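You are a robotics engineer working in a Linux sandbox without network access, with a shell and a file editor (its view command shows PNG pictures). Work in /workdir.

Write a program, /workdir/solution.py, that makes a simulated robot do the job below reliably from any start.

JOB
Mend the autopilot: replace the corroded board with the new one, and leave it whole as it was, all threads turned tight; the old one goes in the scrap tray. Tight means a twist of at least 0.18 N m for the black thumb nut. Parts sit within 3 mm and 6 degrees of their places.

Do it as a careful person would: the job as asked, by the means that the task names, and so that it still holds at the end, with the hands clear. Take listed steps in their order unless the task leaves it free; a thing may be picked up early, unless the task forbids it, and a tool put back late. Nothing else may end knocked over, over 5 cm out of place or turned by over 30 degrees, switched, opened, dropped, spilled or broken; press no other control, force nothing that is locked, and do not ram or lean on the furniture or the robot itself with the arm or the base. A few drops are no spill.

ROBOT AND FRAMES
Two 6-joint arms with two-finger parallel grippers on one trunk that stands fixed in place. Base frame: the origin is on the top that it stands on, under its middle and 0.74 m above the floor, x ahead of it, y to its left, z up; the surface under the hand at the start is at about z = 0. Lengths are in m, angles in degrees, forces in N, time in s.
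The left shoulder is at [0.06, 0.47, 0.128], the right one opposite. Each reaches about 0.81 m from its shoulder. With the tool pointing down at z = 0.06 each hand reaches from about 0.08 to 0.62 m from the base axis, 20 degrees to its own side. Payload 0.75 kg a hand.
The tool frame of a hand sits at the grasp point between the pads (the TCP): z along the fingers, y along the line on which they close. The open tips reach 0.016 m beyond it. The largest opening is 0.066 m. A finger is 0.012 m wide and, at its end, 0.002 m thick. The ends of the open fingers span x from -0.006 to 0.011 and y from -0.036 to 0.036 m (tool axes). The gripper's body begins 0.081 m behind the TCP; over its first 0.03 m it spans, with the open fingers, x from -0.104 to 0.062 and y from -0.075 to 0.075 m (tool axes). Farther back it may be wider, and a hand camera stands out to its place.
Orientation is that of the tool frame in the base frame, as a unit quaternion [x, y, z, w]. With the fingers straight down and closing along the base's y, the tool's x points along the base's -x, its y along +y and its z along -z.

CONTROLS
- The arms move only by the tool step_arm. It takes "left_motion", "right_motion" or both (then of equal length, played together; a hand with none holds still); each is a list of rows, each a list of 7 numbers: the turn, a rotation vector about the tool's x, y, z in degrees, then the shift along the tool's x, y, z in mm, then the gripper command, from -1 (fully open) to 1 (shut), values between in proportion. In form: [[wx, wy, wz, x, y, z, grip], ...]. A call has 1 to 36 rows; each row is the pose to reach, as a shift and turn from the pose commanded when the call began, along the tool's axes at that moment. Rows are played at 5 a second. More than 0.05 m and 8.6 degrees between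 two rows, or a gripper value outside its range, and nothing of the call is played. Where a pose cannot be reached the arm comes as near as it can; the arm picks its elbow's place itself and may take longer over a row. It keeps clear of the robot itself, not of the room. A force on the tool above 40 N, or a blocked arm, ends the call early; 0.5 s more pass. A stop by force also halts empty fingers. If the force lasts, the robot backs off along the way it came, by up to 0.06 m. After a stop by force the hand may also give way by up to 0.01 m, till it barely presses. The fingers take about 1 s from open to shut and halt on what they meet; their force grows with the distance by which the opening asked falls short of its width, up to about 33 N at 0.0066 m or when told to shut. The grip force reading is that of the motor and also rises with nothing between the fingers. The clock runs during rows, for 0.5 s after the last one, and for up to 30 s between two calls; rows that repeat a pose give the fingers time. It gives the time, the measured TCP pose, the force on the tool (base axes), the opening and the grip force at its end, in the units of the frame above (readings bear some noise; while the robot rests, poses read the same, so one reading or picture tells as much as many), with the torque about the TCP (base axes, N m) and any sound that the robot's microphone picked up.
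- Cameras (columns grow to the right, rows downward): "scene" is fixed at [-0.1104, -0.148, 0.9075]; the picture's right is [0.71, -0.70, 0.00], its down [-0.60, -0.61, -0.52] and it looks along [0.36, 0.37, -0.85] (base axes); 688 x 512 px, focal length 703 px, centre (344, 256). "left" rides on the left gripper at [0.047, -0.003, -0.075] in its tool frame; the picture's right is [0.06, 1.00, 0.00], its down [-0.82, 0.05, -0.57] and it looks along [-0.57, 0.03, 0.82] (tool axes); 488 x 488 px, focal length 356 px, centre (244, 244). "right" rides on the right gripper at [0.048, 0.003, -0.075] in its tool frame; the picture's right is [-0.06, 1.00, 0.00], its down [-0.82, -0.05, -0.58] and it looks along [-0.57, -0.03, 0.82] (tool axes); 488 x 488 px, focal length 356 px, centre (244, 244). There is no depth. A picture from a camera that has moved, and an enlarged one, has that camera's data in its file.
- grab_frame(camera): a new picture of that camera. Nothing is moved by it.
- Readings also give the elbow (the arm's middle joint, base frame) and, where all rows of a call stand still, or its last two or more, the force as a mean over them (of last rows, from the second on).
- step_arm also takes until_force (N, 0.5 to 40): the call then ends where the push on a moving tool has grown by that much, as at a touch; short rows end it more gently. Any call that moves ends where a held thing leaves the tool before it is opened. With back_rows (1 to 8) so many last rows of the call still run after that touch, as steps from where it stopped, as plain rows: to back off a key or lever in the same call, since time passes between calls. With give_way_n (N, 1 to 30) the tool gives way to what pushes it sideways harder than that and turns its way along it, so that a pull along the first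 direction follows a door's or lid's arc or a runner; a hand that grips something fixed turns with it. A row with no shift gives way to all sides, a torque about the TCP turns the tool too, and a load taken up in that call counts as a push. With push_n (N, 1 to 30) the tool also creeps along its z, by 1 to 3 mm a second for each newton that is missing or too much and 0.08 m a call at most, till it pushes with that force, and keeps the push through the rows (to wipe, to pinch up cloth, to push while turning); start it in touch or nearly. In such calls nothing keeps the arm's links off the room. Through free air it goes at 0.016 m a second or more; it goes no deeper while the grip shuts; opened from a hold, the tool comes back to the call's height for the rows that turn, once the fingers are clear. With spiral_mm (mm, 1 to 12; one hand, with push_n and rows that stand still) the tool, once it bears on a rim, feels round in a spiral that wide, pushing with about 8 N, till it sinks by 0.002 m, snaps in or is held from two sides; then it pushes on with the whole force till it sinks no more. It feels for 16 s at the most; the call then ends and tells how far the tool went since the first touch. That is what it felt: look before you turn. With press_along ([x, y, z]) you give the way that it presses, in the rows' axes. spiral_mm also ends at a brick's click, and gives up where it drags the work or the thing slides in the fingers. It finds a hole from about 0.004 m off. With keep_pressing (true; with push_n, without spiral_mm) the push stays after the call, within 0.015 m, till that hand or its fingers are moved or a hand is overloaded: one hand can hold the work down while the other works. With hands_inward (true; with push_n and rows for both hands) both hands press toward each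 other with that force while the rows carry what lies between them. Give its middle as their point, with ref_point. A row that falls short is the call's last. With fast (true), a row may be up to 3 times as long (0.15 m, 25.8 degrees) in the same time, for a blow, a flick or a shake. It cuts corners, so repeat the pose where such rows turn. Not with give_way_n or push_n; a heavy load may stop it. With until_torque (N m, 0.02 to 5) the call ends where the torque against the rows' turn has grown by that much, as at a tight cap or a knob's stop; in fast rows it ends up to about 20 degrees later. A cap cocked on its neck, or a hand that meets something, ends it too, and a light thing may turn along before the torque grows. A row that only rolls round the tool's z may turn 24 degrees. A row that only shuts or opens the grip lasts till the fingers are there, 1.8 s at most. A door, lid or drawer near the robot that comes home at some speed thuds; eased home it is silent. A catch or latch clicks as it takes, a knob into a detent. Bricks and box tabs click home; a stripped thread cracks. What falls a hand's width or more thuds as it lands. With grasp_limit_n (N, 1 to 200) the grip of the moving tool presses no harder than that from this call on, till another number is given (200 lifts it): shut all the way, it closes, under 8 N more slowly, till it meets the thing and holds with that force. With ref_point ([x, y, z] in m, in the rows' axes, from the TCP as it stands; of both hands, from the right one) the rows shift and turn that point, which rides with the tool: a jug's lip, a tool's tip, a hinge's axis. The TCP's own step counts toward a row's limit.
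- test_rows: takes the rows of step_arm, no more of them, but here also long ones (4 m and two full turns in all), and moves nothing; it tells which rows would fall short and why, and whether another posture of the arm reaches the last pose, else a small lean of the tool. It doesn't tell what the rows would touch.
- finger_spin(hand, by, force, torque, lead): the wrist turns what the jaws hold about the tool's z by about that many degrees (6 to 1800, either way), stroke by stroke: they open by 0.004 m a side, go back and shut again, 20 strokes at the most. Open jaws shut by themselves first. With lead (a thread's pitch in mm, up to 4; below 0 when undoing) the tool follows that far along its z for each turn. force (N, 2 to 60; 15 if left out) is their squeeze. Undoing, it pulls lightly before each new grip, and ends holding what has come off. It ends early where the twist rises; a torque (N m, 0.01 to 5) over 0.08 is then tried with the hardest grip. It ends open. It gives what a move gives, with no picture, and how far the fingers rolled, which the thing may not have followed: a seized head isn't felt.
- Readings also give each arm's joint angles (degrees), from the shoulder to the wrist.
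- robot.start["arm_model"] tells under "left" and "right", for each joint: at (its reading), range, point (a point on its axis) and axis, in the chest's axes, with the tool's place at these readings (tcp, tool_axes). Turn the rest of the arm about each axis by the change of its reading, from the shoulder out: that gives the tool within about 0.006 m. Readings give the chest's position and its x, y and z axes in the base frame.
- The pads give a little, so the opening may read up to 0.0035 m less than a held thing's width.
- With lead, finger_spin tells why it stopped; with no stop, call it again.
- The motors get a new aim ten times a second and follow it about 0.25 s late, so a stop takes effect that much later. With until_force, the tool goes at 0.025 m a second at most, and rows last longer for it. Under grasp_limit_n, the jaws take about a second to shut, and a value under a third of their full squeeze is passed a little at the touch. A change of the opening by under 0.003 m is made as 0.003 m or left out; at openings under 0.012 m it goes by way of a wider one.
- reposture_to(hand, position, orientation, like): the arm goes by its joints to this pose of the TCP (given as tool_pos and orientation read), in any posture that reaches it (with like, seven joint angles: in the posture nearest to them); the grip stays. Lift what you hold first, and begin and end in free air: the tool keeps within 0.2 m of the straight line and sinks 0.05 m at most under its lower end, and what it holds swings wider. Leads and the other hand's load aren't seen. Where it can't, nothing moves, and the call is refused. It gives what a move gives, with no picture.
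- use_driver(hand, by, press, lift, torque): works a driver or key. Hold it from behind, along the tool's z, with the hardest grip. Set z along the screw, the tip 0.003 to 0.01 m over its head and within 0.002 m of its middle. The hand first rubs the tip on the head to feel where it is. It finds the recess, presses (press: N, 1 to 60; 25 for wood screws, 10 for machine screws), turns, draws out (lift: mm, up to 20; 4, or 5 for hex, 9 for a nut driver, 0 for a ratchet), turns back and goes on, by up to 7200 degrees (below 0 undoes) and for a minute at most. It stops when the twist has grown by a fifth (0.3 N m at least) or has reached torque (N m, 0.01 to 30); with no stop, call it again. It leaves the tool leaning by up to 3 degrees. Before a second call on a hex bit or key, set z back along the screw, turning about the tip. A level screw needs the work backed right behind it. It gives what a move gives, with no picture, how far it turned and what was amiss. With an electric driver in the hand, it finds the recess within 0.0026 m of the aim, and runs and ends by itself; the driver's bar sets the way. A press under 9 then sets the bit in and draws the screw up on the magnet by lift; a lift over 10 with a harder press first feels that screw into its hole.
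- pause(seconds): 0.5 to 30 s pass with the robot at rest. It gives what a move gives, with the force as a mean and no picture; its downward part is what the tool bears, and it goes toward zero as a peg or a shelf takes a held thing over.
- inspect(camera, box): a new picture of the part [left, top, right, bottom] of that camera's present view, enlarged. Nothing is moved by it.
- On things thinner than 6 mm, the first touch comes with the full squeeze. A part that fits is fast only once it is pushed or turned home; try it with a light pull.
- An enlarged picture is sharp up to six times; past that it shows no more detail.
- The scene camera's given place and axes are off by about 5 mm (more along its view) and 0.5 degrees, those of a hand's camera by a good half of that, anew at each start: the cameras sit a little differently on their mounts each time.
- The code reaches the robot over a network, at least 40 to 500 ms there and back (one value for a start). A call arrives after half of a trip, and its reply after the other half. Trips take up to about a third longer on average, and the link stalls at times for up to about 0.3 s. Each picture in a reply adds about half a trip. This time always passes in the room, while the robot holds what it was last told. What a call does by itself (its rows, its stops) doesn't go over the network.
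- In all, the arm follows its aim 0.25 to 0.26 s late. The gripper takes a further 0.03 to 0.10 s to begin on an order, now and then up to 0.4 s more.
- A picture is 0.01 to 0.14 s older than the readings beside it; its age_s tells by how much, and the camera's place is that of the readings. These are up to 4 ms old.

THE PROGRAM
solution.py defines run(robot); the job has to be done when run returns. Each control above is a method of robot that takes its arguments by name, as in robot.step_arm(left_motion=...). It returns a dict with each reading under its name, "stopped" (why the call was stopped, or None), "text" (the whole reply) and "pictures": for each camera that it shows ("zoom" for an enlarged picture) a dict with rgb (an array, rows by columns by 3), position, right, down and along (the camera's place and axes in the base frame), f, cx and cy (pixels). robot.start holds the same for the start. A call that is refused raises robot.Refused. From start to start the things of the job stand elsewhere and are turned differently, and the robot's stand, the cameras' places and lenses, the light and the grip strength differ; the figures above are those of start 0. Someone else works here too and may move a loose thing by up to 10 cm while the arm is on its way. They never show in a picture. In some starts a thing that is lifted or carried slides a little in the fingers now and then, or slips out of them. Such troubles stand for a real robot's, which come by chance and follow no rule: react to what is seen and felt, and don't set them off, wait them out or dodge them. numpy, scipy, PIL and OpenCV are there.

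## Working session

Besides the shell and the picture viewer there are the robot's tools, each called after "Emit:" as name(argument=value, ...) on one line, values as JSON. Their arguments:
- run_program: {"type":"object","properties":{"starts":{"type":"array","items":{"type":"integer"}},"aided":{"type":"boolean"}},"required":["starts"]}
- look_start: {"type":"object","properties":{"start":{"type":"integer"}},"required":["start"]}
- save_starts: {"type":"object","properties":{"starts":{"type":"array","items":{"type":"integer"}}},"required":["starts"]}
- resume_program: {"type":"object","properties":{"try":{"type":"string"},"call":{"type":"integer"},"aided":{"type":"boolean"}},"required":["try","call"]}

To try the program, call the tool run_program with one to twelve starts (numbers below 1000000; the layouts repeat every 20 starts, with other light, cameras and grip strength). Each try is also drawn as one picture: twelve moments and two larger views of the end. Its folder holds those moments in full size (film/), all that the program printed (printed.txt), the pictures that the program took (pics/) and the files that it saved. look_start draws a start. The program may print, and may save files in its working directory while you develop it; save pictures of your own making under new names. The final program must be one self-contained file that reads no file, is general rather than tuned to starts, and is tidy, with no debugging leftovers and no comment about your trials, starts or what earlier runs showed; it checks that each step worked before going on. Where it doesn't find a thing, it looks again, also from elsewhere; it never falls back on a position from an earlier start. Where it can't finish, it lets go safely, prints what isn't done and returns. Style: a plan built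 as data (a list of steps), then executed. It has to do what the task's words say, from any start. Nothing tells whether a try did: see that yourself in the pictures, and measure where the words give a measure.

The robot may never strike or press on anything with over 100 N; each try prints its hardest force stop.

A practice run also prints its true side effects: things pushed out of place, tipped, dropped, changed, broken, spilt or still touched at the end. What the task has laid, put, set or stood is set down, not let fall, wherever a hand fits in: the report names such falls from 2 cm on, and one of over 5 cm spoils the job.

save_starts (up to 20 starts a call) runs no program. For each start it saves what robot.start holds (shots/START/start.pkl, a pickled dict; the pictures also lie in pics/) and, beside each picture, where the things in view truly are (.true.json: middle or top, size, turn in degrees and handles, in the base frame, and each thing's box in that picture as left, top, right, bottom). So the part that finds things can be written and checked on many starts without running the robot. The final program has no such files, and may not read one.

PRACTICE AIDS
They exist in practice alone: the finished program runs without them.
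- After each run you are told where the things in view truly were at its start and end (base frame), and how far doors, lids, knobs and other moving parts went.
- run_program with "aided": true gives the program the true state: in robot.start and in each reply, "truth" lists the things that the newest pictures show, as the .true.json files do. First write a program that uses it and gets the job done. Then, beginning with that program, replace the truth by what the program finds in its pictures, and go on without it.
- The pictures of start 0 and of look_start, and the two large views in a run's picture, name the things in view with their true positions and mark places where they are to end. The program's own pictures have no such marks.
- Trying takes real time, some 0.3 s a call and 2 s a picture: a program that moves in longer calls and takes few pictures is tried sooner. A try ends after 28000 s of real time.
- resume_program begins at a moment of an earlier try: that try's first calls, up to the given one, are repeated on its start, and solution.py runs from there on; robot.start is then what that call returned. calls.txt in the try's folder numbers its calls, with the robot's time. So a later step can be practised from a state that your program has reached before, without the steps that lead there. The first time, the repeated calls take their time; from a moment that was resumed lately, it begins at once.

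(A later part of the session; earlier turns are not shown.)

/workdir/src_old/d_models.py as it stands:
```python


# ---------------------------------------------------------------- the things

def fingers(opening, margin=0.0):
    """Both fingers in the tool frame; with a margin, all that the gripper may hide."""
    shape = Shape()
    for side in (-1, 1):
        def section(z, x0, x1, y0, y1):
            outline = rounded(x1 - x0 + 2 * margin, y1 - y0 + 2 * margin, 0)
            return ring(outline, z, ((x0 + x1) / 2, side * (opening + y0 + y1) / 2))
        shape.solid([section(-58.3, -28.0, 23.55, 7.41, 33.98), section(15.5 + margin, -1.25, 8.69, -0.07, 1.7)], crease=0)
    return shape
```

```bash
cd /workdir; ls; wc -l src/*.py dev/*; cat dev/mk.sh; cat src/a_geom.py src/b_shapes.py
```

```text
__pycache__
dev
mont.py
pics
runs
shots
solution.py
src
src_old
start0
   118 src/a_geom.py
   127 src/b_shapes.py
   246 src/c_view.py
    90 src/d_models.py
   136 src/e_chain.py
   312 src/f_arm.py
   165 src/g_bench.py
   469 src/h_job.py
    30 dev/PA.pkl
    29 dev/PB.pkl
    30 dev/base0.py
    31 dev/bench.py
    12 dev/bench.sh
   115 dev/calib.py
    15 dev/e1.py
    37 dev/e10.py
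    17 dev/e11.py
    24 dev/e2.py
    32 dev/e3.py
    23 dev/e4.py
    31 dev/e5.py
    59 dev/e6.py
    44 dev/e7.py
    31 dev/e8.py
    51 dev/e9.py
    56 dev/fake.py
    15 dev/holds.py
    30 dev/kin0.py
    49 dev/lib.py
     6 dev/mk.sh
    12 dev/pm.py
    35 dev/pm2.py
    16 dev/puts.py
    46 dev/rec.py
   115 dev/trace.py
    10 dev/truth.py
    11 dev/x1.py
  2675 total
#!/bin/bash
# mk.sh          -> final; mk.sh t ['python line'] -> with tracing
cd /workdir
cat src/[a-z]_*.py > solution.py
if [ "$1" = t ]; then cat dev/trace.py >> solution.py; echo "$2" >> solution.py; fi
python3 -m py_compile solution.py; date
"""Mends the autopilot: opens it, swaps the corroded board for the new one and closes it tight.

Lengths are in mm and angles in degrees. Poses are 4 x 4 matrices, often stacks of them.
The job itself is the list PLAN at the end of the file.
"""

from functools import cached_property

import cv2
import numpy as np
from scipy.spatial.transform import Rotation


class Stuck(Exception):
    """A step can't be finished."""


class Mishap(Exception):
    """A try at a step has gone wrong; the step may be tried again."""


# ---------------------------------------------------------------- geometry

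UP = np.array([0.0, 0.0, 1.0])
inv = np.linalg.inv
norm = np.linalg.norm


def unit(v):
    return np.asarray(v, float) / norm(v, axis=-1, keepdims=True)


def vector(*parts):
    return np.stack(np.broadcast_arrays(*parts), axis=-1).astype(float)


def grid(*axes):
    return vector(*np.meshgrid(*axes, indexing="ij")).reshape(-1, len(axes))


def spin(turns):
    """Rotation matrices from rotation vectors."""
    turns = np.array(turns, float)
    return Rotation.from_rotvec(turns.reshape(-1, 3), degrees=True).as_matrix().reshape(turns.shape + (3,))


def pose(place=(0, 0, 0), axes=np.eye(3)):
    T = np.zeros(np.broadcast_shapes(np.shape(place)[:-1], axes.shape[:-2]) + (4, 4))
    T[..., :3, :3], T[..., :3, 3], T[..., 3, 3] = axes, place, 1
    return T


def shift(x=0.0, y=0.0, z=0.0):
    return pose(vector(x, y, z))


def turn(x=0.0, y=0.0, z=0.0):
    return pose(axes=spin(vector(x, y, z)))


def upright(columns):
    """The rotation matrix nearest to these three rounded axes."""
    return Rotation.from_matrix(np.transpose(columns)).as_matrix()


def rotvec(T):
    turns = Rotation.from_matrix(T[..., :3, :3].reshape(-1, 3, 3)).as_rotvec(degrees=True)
    return turns.reshape(T.shape[:-2] + (3,))


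def apply(T, points):
    place = T[..., :3, 3] if np.ndim(points) == 1 else T[..., None, :3, 3]
    return np.asarray(points, float) @ np.swapaxes(T[..., :3, :3], -1, -2) + place


def gap(A, B):
    """The shift and the turn, in base axes, that take pose A to pose B."""
    return np.concatenate([B[..., :3, 3] - A[..., :3, 3], rotvec(B @ inv(A))], axis=-1)


def nudge(T, d):
    """Pose T shifted by d[:3] and turned about its own origin by d[3:], in base axes."""
    return pose(T[..., :3, 3] + d[..., :3], spin(d[..., 3:]) @ T[..., :3, :3])


def near(A, B, distance, angle=180.0):
    d = gap(A, B)
    return norm(d[:3]) < distance and norm(d[3:]) < angle


def yaw_of(T):
    return np.degrees(np.arctan2(T[1, 0] - T[0, 1], T[0, 0] + T[1, 1]))


def flatten(T, rest):
    """The pose nearest to T that is the resting pose, shifted and turned on its level."""
    return shift(*T[:2, 3]) @ turn(z=yaw_of(T @ inv(rest))) @ shift(*-rest[:2, 3]) @ rest


def lever(arm):
    """How a small shift and turn of one point shows at another, that far from it."""
    L = np.eye(6)
    L[:3, 3:] = np.radians(np.cross(np.eye(3), arm)).T
    return L


def doubt(place, angle, about=(0, 0, 0)):
    """A pose's covariance, from spreads of place and of angle about a point that far from its origin."""
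    L = lever(-np.asarray(about, float))
    return L @ np.diag(np.r_[np.broadcast_to(place, 3), np.broadcast_to(angle, 3)] ** 2.0) @ L.T


def sliding(distance, angle):
    """The covariance of a thing that may have slid and turned on the table."""
    return doubt((distance, distance, 0.05), (0.05, 0.05, angle))


DOWN = turn(y=180)


# ---------------------------------------------------------------- shapes

def rounded(width, length, radius, steps=3):
    """The corners of a rectangle with rounded corners, counter-clockwise."""
    if radius <= 0:
        return np.array([[1, 1], [-1, 1], [-1, -1], [1, -1]]) * [width / 2, length / 2]
    corners = []
    for k, centre in enumerate(rounded(width - 2 * radius, length - 2 * radius, 0)):
        a = (k + np.linspace(0, 1, steps + 1)) * np.pi / 2
        corners.append(centre + radius * np.c_[np.cos(a), np.sin(a)])
    return np.vstack(corners)


def circle(radius, steps=24):
    a = np.arange(steps) * 2 * np.pi / steps
    return radius * np.c_[np.cos(a), np.sin(a)]


def ring(outline, z, at=(0, 0)):
    return np.c_[np.add(outline, at), np.full(len(outline), float(z))]


def box(low, high, T=np.eye(4)):
    """A box as the pose of its middle and its half sizes."""
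    return T @ pose(np.add(low, high) / 2), np.subtract(high, low) / 2


def distances(points, boxes):
    """How far each point lies outside the nearest box; negative inside."""
    least = np.full(points.shape[:-1], np.inf)
    for T, half in boxes:
        beyond = np.abs((points - T[:3, 3]) @ T[:3, :3]) - half
        least = np.minimum(least, norm(np.maximum(beyond, 0), axis=-1) + np.minimum(beyond.max(axis=-1), 0))
    return least


class Shape:
    """Convex solids, the edges that they show in a picture, and probes: points of a known colour."""

    def __init__(self):
        self.solids, self.boxes, self.probes = [], [], {}
        self.edges = np.zeros((0, 4, 3))
        self.weights = np.zeros((0, 2))

    def _add_edges(self, start, end, first, second, crease, outline):
        rows = np.stack(np.broadcast_arrays(start, end, first, second), axis=1)
        self.edges = np.concatenate([self.edges, rows])
        self.weights = np.concatenate([self.weights, vector(crease, outline, np.zeros(len(rows)))[:, :2]])

    def solid(self, rings, crease=0.3, outline=1.0):
        """A stack of rings; crease and outline weigh its inner edges and its silhouette."""
        rings = np.array(rings, float)
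        after = np.roll(rings, -1, axis=1)
        sides = unit(np.cross(after[:-1] - rings[:-1], rings[1:] - rings[:-1]))
        faces = [-UP, *sides, UP]
        for k in range(len(rings)):
            sharp = np.sum(faces[k] * faces[k + 1], axis=-1) < 0.8
            self._add_edges(rings[k], after[k], faces[k], faces[k + 1], crease * sharp, outline)
        for k, side in enumerate(sides):
            before = np.roll(side, 1, axis=0)
            sharp = np.sum(side * before, axis=-1) < 0.5
            self._add_edges(rings[k], rings[k + 1], side, before, crease * sharp, outline)
        normals, corners = np.vstack([-UP, UP, *sides]), rings.reshape(-1, 3)
        self.solids.append((normals, (corners @ normals.T).max(axis=0)))
        self.boxes.append(box(corners.min(axis=0), corners.max(axis=0)))
        return self

    def block(self, width, length, low, high, radius=0.0, bevel=0.0, at=(0, 0), **weights):
        rings = [ring(rounded(width, length, radius), z, at) for z in (low, high - bevel)]
        if bevel:
            inner = rounded(width - 2 * bevel, length - 2 * bevel, max(radius - bevel, 0.1 * radius))
            rings.append(ring(inner, high, at))
        return self.solid(rings, **weights)

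    def rod(self, radius, low, high, bevel=0.0, at=(0, 0), **weights):
        rings = [ring(circle(radius), z, at) for z in (low, high - bevel)]
        if bevel:
            rings.append(ring(circle(radius - bevel), high, at))
        return self.solid(rings, **weights)

    def mark(self, points, normal=UP, weight=1.0):
        """A closed line on a face: the border of a label, the rim of a hole."""
        points = np.array(points, float)
        self._add_edges(points, np.roll(points, -1, axis=0), normal, normal, weight, 0.0)
        return self

    def probe(self, colour, points):
        self.probes[colour] = np.array(points, float)
        return self

    def join(self, other, T):
        """Adds the solids and edges of another shape that stands at T."""
        edges = other.edges @ T[:3, :3].T
        edges[:, :2] += T[:3, 3]
        self.edges, self.weights = np.concatenate([self.edges, edges]), np.concatenate([self.weights, other.weights])
        for normals, reach in other.solids:
            turned = normals @ T[:3, :3].T
            self.solids.append((turned, reach + turned @ T[:3, 3]))
        self.boxes += [(T @ middle, half) for middle, half in other.boxes]
        return self

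    @cached_property
    def frame(self):
        """Points along the edges of its boxes."""
        points = []
        for middle, half in self.boxes:
            marks = grid(*(np.linspace(-1, 1, int(h // 18) + 2) for h in half))
            points.append(apply(middle, marks[np.sum(np.abs(marks) == 1, axis=1) > 1] * half))
        return np.vstack(points)

    def hidden(self, eye, points):
        """Which points the solids hide from the eye; all in the shape's own frame."""
        out = np.zeros(len(points), bool)
        rays = points - eye
        ways = unit(rays)
        for (normals, reach), (middle, half) in zip(self.solids, self.boxes):
            toward = middle[:3, 3] - eye
            close = np.flatnonzero(~out & (toward @ toward - (ways @ toward) ** 2 < half @ half))
            if len(close):
                slope = rays[close] @ normals.T
                t = (reach - 0.2 - normals @ eye) / np.where(slope == 0, 1e-12, slope)
                enter = np.where(slope < 0, t, 0.0).max(axis=1)
                leave = np.where(slope >= 0, t, 1.0).min(axis=1)
                out[close] = enter < np.minimum(leave, 1.0)
        return out
```

```bash
cd /workdir; cat src/c_view.py src/d_models.py
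```

```text
# ---------------------------------------------------------------- pictures

HUES = {"red": (-3, 20, 0.6, 9.0), "pink": (15, 18, 0.22, 0.6), "blue": (131, 20, 0.15, 0.8), "green": (-142, 30, 0.2, 9.0)}
TABLE = grid(np.arange(-40, 520, 10), np.arange(-560, 561, 10), [0])


class View:
    """A picture with its lens, its camera's pose and the colour that the table has in this camera."""

    def __init__(self, picture, white=None):
        self.tone = np.asarray(picture["rgb"], np.float32)
        self.size = np.array(self.tone.shape[1::-1])
        self.f = float(picture["f"])
        self.centre = np.array([picture["cx"], picture["cy"]], float) - 0.5
        axes = upright([picture["right"], picture["down"], picture["along"]])
        self.pose = pose(np.array(picture["position"]) * 1000, axes)
        self.blockers, self.maps, self.free = [], {}, np.ones(self.size[::-1] + 2, bool)
        self.logs = np.log(cv2.GaussianBlur(self.tone, (0, 0), 1.0) + 6)
        if white is None:
            u, v = self.project(TABLE[self.sees(TABLE)]).astype(int).T
            light = self.logs[v, u].sum(axis=1)
            white = np.median(self.logs[v, u][light >= np.percentile(light, 40)], axis=0)
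        self.white = white

    def project(self, points):
        local = (points - self.pose[:3, 3]) @ self.pose[:3, :3]
        return local[..., :2] / np.maximum(local[..., 2:], 1.0) * self.f + self.centre

    def sees(self, points, scene=(), border=3):
        """Which points lie in the picture, hidden neither by the fingers nor by the scene."""
        pixels, eye = self.project(points), self.pose[:3, 3]
        ok = np.all((pixels > border) & (pixels < self.size - 1 - border), axis=1)
        ok &= (points - eye) @ self.pose[:3, 2] > 10
        for shape, T in [*[(s, self.pose @ L) for s, L in self.blockers], *scene]:
            back = inv(T)
            ok[ok] = ~shape.hidden(apply(back, eye), apply(back, points[ok]))
        return ok

    def mask(self, scene):
        """From now on, colours count only where neither the fingers nor the things of the scene are."""
        coarse = grid(*(np.linspace(4, n - 5, 96) for n in self.size))
        rays = np.c_[(coarse - self.centre) / self.f, np.ones(len(coarse))] @ self.pose[:3, :3].T
        free = self.sees(self.pose[:3, 3] + rays * self.pose[2, 3] / np.maximum(-rays[:, 2:], 0.1), scene)
        self.free = np.pad(cv2.resize(free.reshape(96, 96).T.astype(np.float32), tuple(map(int, self.size))) > 0.9, 1)

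    @cached_property
    def colours(self):
        """Each pixel's hue, depth of colour, lightness and warmth, all against the table."""
        red, green, blue = cv2.split((self.logs - self.white).astype(np.float32))
        hue, depth = np.degrees(np.arctan2(blue - green, red - green)), np.hypot(red - green, blue - green)
        light = (red + green + blue) / 3
        u, v = self.project(TABLE[self.sees(TABLE)]).astype(int).T
        grey = light[v, u][(depth[v, u] < 0.1) & (light[v, u] > -0.5)]
        return hue, depth, light - (np.median(grey) if len(grey) > 20 else 0.0), red - blue

    def evidence(self, colour, points):
        """Per point: 1 where it shows the colour, -1 where it shows bare table, 0 where it may be hidden."""
        if colour not in self.maps:
            hue, depth, light, warmth = self.colours
            cream = (np.minimum(light, 0.25) + 3 * warmth > 0.33) & (light > -0.15) & (depth < 0.2)
            bare = (depth < 0.12) & (light > -0.45) & ~cream
            if colour in HUES:
                middle, width, least, most = HUES[colour]
                match = (np.abs(hue - middle) < width) & (depth > least) & (depth < most)
            else:
                match = {"black": (light < -0.6) & (depth < 0.16), "ink": light < -0.15, "cream": cream, "grey": bare}[colour]
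            self.maps[colour] = np.pad(np.where(match, 1, -1 * bare), 1).astype(np.int8)
        u, v = np.moveaxis(np.clip(self.project(points) + 1.5, 0, self.size + 1).astype(np.int32), -1, 0)
        return self.maps[colour][v, u] * self.free[v, u]

    def agreement(self, shape, T):
        """How well the colours in view bear out that the shape stands at T, from -1 to 1."""
        marks = [self.evidence(colour, points[self.sees(points)])
                 for colour, points in ((colour, apply(T, points)) for colour, points in shape.probes.items())]
        return min((float(m.mean()) for m in marks if len(m)), default=0.0)

    def contour(self, shape, T, scene=(), spacing=5.0):
        """The visible edges as points and directions in the shape's frame, with weights."""
        eye = apply(inv(T), self.pose[:3, 3])
        start, end, first, second = shape.edges.transpose(1, 0, 2)
        toward = unit(eye - (start + end) / 2)
        a, b = np.sum(first * toward, axis=1), np.sum(second * toward, axis=1)
        weight = np.where(a * b < 0, shape.weights[:, 1], shape.weights[:, 0] * (np.minimum(a, b) > 0.1))
        pixels = norm(self.project(apply(T, end)) - self.project(apply(T, start)), axis=1)
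        total = np.r_[0, np.cumsum(np.minimum(pixels, 1500) * (weight > 0))]
        marks = np.arange(spacing / 2, total[-1], spacing)
        edge = np.searchsorted(total, marks) - 1
        ways = (end - start)[edge]
        points = start[edge] + ways * ((marks - total[edge]) / (total[edge + 1] - total[edge]))[:, None]
        ok = self.sees(apply(T, points), [(shape, T), *scene])
        return points[ok], ways[ok], weight[edge[ok]]

    def normals(self, T, points, ways):
        along = self.project(apply(T, points + 1e-3 * ways)) - self.project(apply(T, points))
        return np.c_[-along[:, 1], along[:, 0]] / (norm(along, axis=1, keepdims=True) + 1e-12)

    def steps(self, pixels, normals, reach):
        """Along each normal: the offsets of the colour steps within reach, and their strengths."""
        offsets = np.arange(-reach - 3, reach + 3.01, 0.5)
        along = np.c_[normals[:, 1], -normals[:, 0]]
        profile = 0
        for side in (-2, -1, 0, 1, 2):
            grid = ((pixels + side * along)[:, None] + offsets[:, None] * normals[:, None]).astype(np.float32)
            profile = profile + cv2.remap(self.tone, grid[..., 0], grid[..., 1], cv2.INTER_LINEAR,
                                          borderMode=cv2.BORDER_REPLICATE) / 5
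        kernel = np.arange(-5, 6) * np.exp(-np.arange(-5, 6) ** 2 / 6.0)
        kernel = (kernel / kernel[kernel > 0].sum()).astype(np.float32)
        slope = norm(cv2.filter2D(profile, -1, kernel[None]), axis=2)[:, 5:-5]
        low, mid, high = slope[:, :-2], slope[:, 1:-1], slope[:, 2:]
        peak = (mid > low) & (mid >= high)
        fine = 0.25 * (low - high) / np.minimum(low - 2 * mid + high, -1e-9)
        return offsets[6:-6] + fine * peak, mid * peak / (profile[:, 6:-6].mean(axis=2) + 24)

    @cached_property
    def edge_maps(self):
        """For twelve directions, how clearly a colour step runs across each pixel."""
        tone = cv2.GaussianBlur(np.log(self.tone + 24), (0, 0), 1.0)
        gx, gy = (cv2.Sobel(tone, -1, dx, 1 - dx, scale=0.35) for dx in (1, 0))
        xx, xy, yy = (cv2.GaussianBlur((a * b).sum(axis=2), (0, 0), 1.0) for a, b in ((gx, gx), (gx, gy), (gy, gy)))
        maps = []
        for angle in np.arange(12) * np.pi / 12:
            c, s = float(np.cos(angle)), float(np.sin(angle))
            across = np.maximum(xx * c * c + 2 * xy * c * s + yy * s * s, 0)
            clear = np.sqrt(across) - 1.5 * np.sqrt(np.maximum(xx + yy - across, 0))
            maps.append(cv2.GaussianBlur(np.clip(clear / 0.15, 0, 1), (0, 0), 1.5))
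        return maps


class Fit:
    """A shape's pose as found in a picture.

    support is the share of its edges that were seen, count is their number, and balance is
    that share among the edges that run across the level direction in which it is lowest.
    """

    def __init__(self, T, support=0.0, balance=0.0, count=0, information=np.zeros((6, 6))):
        self.pose, self.support, self.balance, self.count, self.information = T, support, balance, count, information

    @property
    def quality(self):
        return (self.support + self.balance) / 2


def flow(view, T, points):
    """The points' pixels, and how these move with the six numbers of a nudge."""
    world = apply(T, points)
    local = apply(inv(view.pose), world)
    lens = np.zeros((len(points), 2, 3))
    lens[:, 0, 0] = lens[:, 1, 1] = 1
    lens[:, :, 2] = -local[:, :2] / local[:, 2:]
    lens = lens * (view.f / local[:, 2])[:, None, None] @ view.pose[:3, :3].T
    return view.project(world), np.dstack([lens, np.radians(np.cross((world - T[:3, 3])[:, None], lens))])


def refine(view, shape, start, prior, covariance, scene, reaches=(7, 4, 2.5)):
    """Pulls the shape's edges onto the nearest colour steps in the view."""
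    T, belief = start, inv(covariance)
    for reach in reaches:
        points, ways, weight = view.contour(shape, T, scene, spacing=4.0)
        if len(points) < 12:
            return Fit(start)
        normals = view.normals(T, points, ways)
        pixels, jacobian = flow(view, T, points)
        slope = np.einsum("ni,nij->nj", normals, jacobian)
        offset, strength = view.steps(pixels, normals, reach)
        best = np.argsort(-strength, axis=1)[:, :3]
        offset, strength = np.take_along_axis(offset, best, 1), np.take_along_axis(strength, best, 1)
        clear = np.clip((strength - 0.04) / 0.14, 0, 1)
        drift, d, rows = gap(prior, T), np.zeros(6), np.arange(len(weight))
        for width in reach * np.array([0.7, 0.5, 0.4, 0.3, 0.25, 0.25]):
            miss = offset - (slope @ d)[:, None]
            trust = clear * (strength / (strength.max(axis=1, keepdims=True) + 1e-9)) / (1 + (miss / width) ** 2) ** 2
            pick = trust.argmax(axis=1)
            w = weight * trust[rows, pick] / max(1.0, width) ** 2
            information = (slope * w[:, None]).T @ slope
            d = np.linalg.solve(information + belief, (slope * w[:, None]).T @ offset[rows, pick] - belief @ drift)
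        T = nudge(T, d)
    seen = (clear * np.exp(-(miss / 1.2) ** 2)).max(axis=1)
    angles = np.radians(np.arange(0, 180, 10))
    across = weight[:, None] * (unit(slope[:, :2] + 1e-9) @ [np.cos(angles), np.sin(angles)]) ** 2
    balance = ((seen @ across + 1) / (across.sum(axis=0) + 3)).min()
    return Fit(T, float(weight @ seen / weight.sum()), float(balance), float(weight @ seen), information)


def guesses(view, shape, prior, covariance, scene, keep=3):
    """The poses within the prior's spread at which the shape's edges meet most colour steps."""
    points, tangents, weight = view.contour(shape, prior, scene, spacing=7.0)
    if len(points) < 10:
        return []
    root = np.linalg.cholesky(covariance)
    _, jacobian = flow(view, prior, points)
    mean = jacobian.mean(axis=0) @ root
    radius = int(np.clip(2.5 * norm(mean, 2), 4, 70))
    _, size, ways = np.linalg.svd((jacobian @ root - mean).reshape(-1, 6) / np.sqrt(len(points)), full_matrices=False)
    counts = np.minimum((2.2 * size[:3] / 3.0 + 0.5).astype(int), (7, 3, 2))
    marks = [np.arange(-n, n + 1) * 2.2 / (n + 0.5) for n in counts]
    maps = [np.pad(m, 3 * radius) for m in view.edge_maps]
    found = []
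    for steps in grid(*marks):
        d = steps @ ways[:3]
        d -= np.linalg.pinv(mean, rcond=0.05) @ mean @ d
        T = nudge(prior, root @ d)
        normals = view.normals(T, points, tangents)
        pixels = np.clip(np.round(view.project(apply(T, points))).astype(int), -2 * radius, view.size + 2 * radius - 1)
        bins = np.round(np.arctan2(normals[:, 1], normals[:, 0]) / np.pi * 12).astype(int) % 12
        score = np.zeros((2 * radius + 1,) * 2, np.float32)
        for (u, v), k, w in zip(pixels + 2 * radius, bins, weight):
            score += np.float32(w) * maps[k][v:v + len(score), u:u + len(score)]
        v, u = np.unravel_index(score.argmax(), score.shape)
        found.append((score.max(), T, np.array([u, v]) - radius))
    poses = []
    for _, T, slide in sorted(found, key=lambda item: -item[0])[:keep]:
        goal = view.project(apply(T, points)) + slide
        for _ in range(3):
            pixels, jacobian = flow(view, T, points)
            A = jacobian.reshape(-1, 6) / np.sqrt(len(points))
            b = (goal - pixels).ravel() / np.sqrt(len(points))
            T = nudge(T, np.linalg.solve(A.T @ A + inv(covariance), A.T @ b - inv(covariance) @ gap(prior, T)))
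        poses.append(T)
    return poses


def locate(view, shape, prior, covariance, scene=()):
    """The best fit of the shape's edges near the prior."""
    starts = [prior, *guesses(view, shape, prior, covariance, scene)]
    best = max((refine(view, shape, T, prior, covariance, scene) for T in starts), key=lambda fit: fit.count * fit.quality ** 2)
    return refine(view, shape, best.pose, prior, covariance, scene, reaches=(4, 2.5, 2))


def scan(view, shape, starts, places, keep=3):
    """Of all starts shifted to all places, the distinct poses at which the probes meet their colours best."""
    score = np.zeros((len(starts), len(places)))
    for colour, points in shape.probes.items():
        for k, probes in enumerate(apply(starts, points)):
            score[k] += view.evidence(colour, places[:, None] + probes).mean(axis=1) / len(shape.probes)
    found = []
    while len(found) < keep and score.size and score.max() > 0.3:
        k, n = np.unravel_index(score.argmax(), score.shape)
        alike = np.outer(norm(gap(starts[k], starts)[:, 3:], axis=1) < 25, norm(places - places[n], axis=1) < 25)
        middle = np.nonzero(alike & (score > score.max() - 0.03))
        k = middle[0][len(middle[0]) // 2]
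        found.append((float(score.max()), pose(places[middle[1]].mean(axis=0)) @ starts[k]))
        score[alike] = -1
    return found


# ---------------------------------------------------------------- the things' shapes

STUDS = (76, -76)
SLOTS = (0, 42, -42)
TRAY_FLOOR = 4.0
ON_STAND = shift(z=5)


def fingers_shape(opening, margin=0.0):
    """Both fingers in the tool frame; with a margin, all that the gripper may hide."""
    shape = Shape()
    for side in (-1, 1):
        def section(z, x0, x1, y0, y1):
            outline = rounded(x1 - x0 + 2 * margin, y1 - y0 + 2 * margin, 0)
            return ring(outline, z, ((x0 + x1) / 2, side * (opening + y0 + y1) / 2))
        shape.solid([section(-58.3, -28.0, 23.55, 7.41, 33.98), section(15.5 + margin, -1.25, 8.69, -0.07, 1.7)], crease=0)
    return shape


def autopilot_shape():
    """The fixed part; its probes are those of the closed autopilot."""
    shape = Shape().block(79.3, 235.4, 0, 4.2, 6, crease=0, outline=0.5).block(100, 194.4, 0, 16, 10.6, 0.8, outline=0.5)
    shape.block(10, 107.4, 0, 14.7, at=(-55, 0), crease=0.5)
    shape.block(86, 180, 16, 35.8, 6.2, 3, outline=0.5).mark(ring(rounded(77.5, 171.5, 2.5), 35.8))
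    for at in grid([-27, 27], [-108, 108]):
        shape.mark(ring(circle(3.9, 12), 4.6, at), weight=0.5)
    for y in STUDS:
        shape.rod(6.1, 35.8, 86.7, at=(0, y), outline=0.5).rod(3, 86.7, 113, 1, at=(0, y))
    return shape.probe("blue", cover_shape().probes["blue"] + (0, 0, 16)).probe("green", grid([-56], range(-48, 49, 12), [7]))


def cover_shape():
    shape = Shape().block(94, 188, 0, 88, 10, 2).block(12.7, 70, 88, 108, 1.7, 0.5, outline=0.5)
    shape.mark([(-47.4, -65.2, 23.8), (-47.4, 65.2, 23.8), (-47.4, 65.2, 68.3), (-47.4, -65.2, 68.3)], (-1, 0, 0), 1.5)
    for y in STUDS:
        shape.mark(ring(circle(4, 12), 88, (0, y)))
    return shape.probe("blue", np.r_[grid([-39, 0, 39], [-84, -42, 0, 42, 84], [82]), grid([-39, 39], [-84, 84], [8, 45])])


def bar_shape():
    shape = Shape().block(16, 170, 0, 12, 2.9, 0.6)
    for y in STUDS:
        shape.mark(ring(circle(5.3, 12), 12, (0, y)))
    shape.probe("grey", np.r_[grid([-26, 26], [-70, 0, 70], [6]), grid([0], [-104, 104], [6])])
    return shape.probe("cream", grid([0], np.linspace(-66, 66, 13), [6]))


def nut_shape():
    shape = Shape().rod(9.5, 0, 3.5, outline=0.5).rod(13.3, 3.5, 16, crease=0.5).mark(ring(circle(3.3), 16))
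    return shape.probe("black", ring(circle(8, 8), 10)).probe("grey", ring(circle(26, 10), 10))


def board_shape():
    """The plug points down; the lettering on the handle reads toward +x."""
    shape = Shape().block(64, 12, 54.7, 66, 0.8, 0.6).block(64, 1.65, 12.1, 54.7, crease=0, outline=0.5)
    plug = [(28.2, 4.1), (-28.2, 4.1), (-24.05, -4.1), (24.05, -4.1)]
    shape.solid([ring(plug, 0), ring(plug, 12.1)], crease=0, outline=0.3)
    return shape.probe("green", np.r_[grid([-28, -24, 24, 28], [0], [57, 62]), grid([-27, 27], [0], [20, 35, 48])])


def stand_shape():
    return Shape().block(90.7, 64.6, 0, 14.5, 4.3, 0.7).probe("pink", grid([-38, -19, 0, 19, 38], [-26, -14, 14, 26], [10]))


def tray_shape():
    shape = Shape().solid([ring(rounded(size, size, size / 2 - 48), z) for size, z in ((118, 0), (126, 5), (130, 35))])
    return shape.probe("red", np.r_[grid(*[[-55, -25, 25, 55]] * 2, [28]), grid([-48, 48], [-48, 48], [6])])


def leaflet_shape():
    """A printed sheet that leans back on its foot; the probes lie on its figures and on blank paper."""
    sheet = Shape().block(420, 305, -2, 0, at=(0, 152.5), crease=1.0)
    for u, v in grid([-151.5, -50.5, 50.5, 151.5], [74, 206]):
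        sheet.mark(ring(rounded(101, 132, 0), 0, (u, v)), weight=0.3)
    lean = shift(x=-96.5) @ turn(y=30) @ turn(z=-90) @ turn(x=90)
    ink = [(-170, 205), (-140, 195), (-62, 214), (-38, 202), (54, 213), (-175, 88), (-150, 85), (-125, 62),
           (-15, 126), (25, 95), (50, 85), (76, 64), (122, 76), (150, 66), (180, 56)]
    blank = np.r_[grid([10, 70, 130, 190], [290]), grid([-185, -85, 15, 115], [155]), grid([20, 80, 120, 185], [22]),
                  [(-125, 250), (-150, 255), (45, 250), (75, 125), (125, 105), (180, 105), (-60, 122), (185, 232)]]
    shape = Shape().join(sheet, lean).block(193, 420, 0, 2, crease=0, outline=0)
    return shape.probe("ink", apply(lean, ring(ink, 0))).probe("cream", apply(lean, ring(blank, 0)))


def fixtures():
    """The table, the trunk and the arms' feet, as boxes."""
    return [box((-900, -900, -200), (900, 900, 0)), box((-45, -45, 0), (45, 45, 90)),
            box((-25, -25, 0), (25, 25, 600), shift(z=70) @ turn(y=-19)),
            *(box((-130, y - 100, 0), (160, y + 100, 100)) for y in (470, -470))]
```

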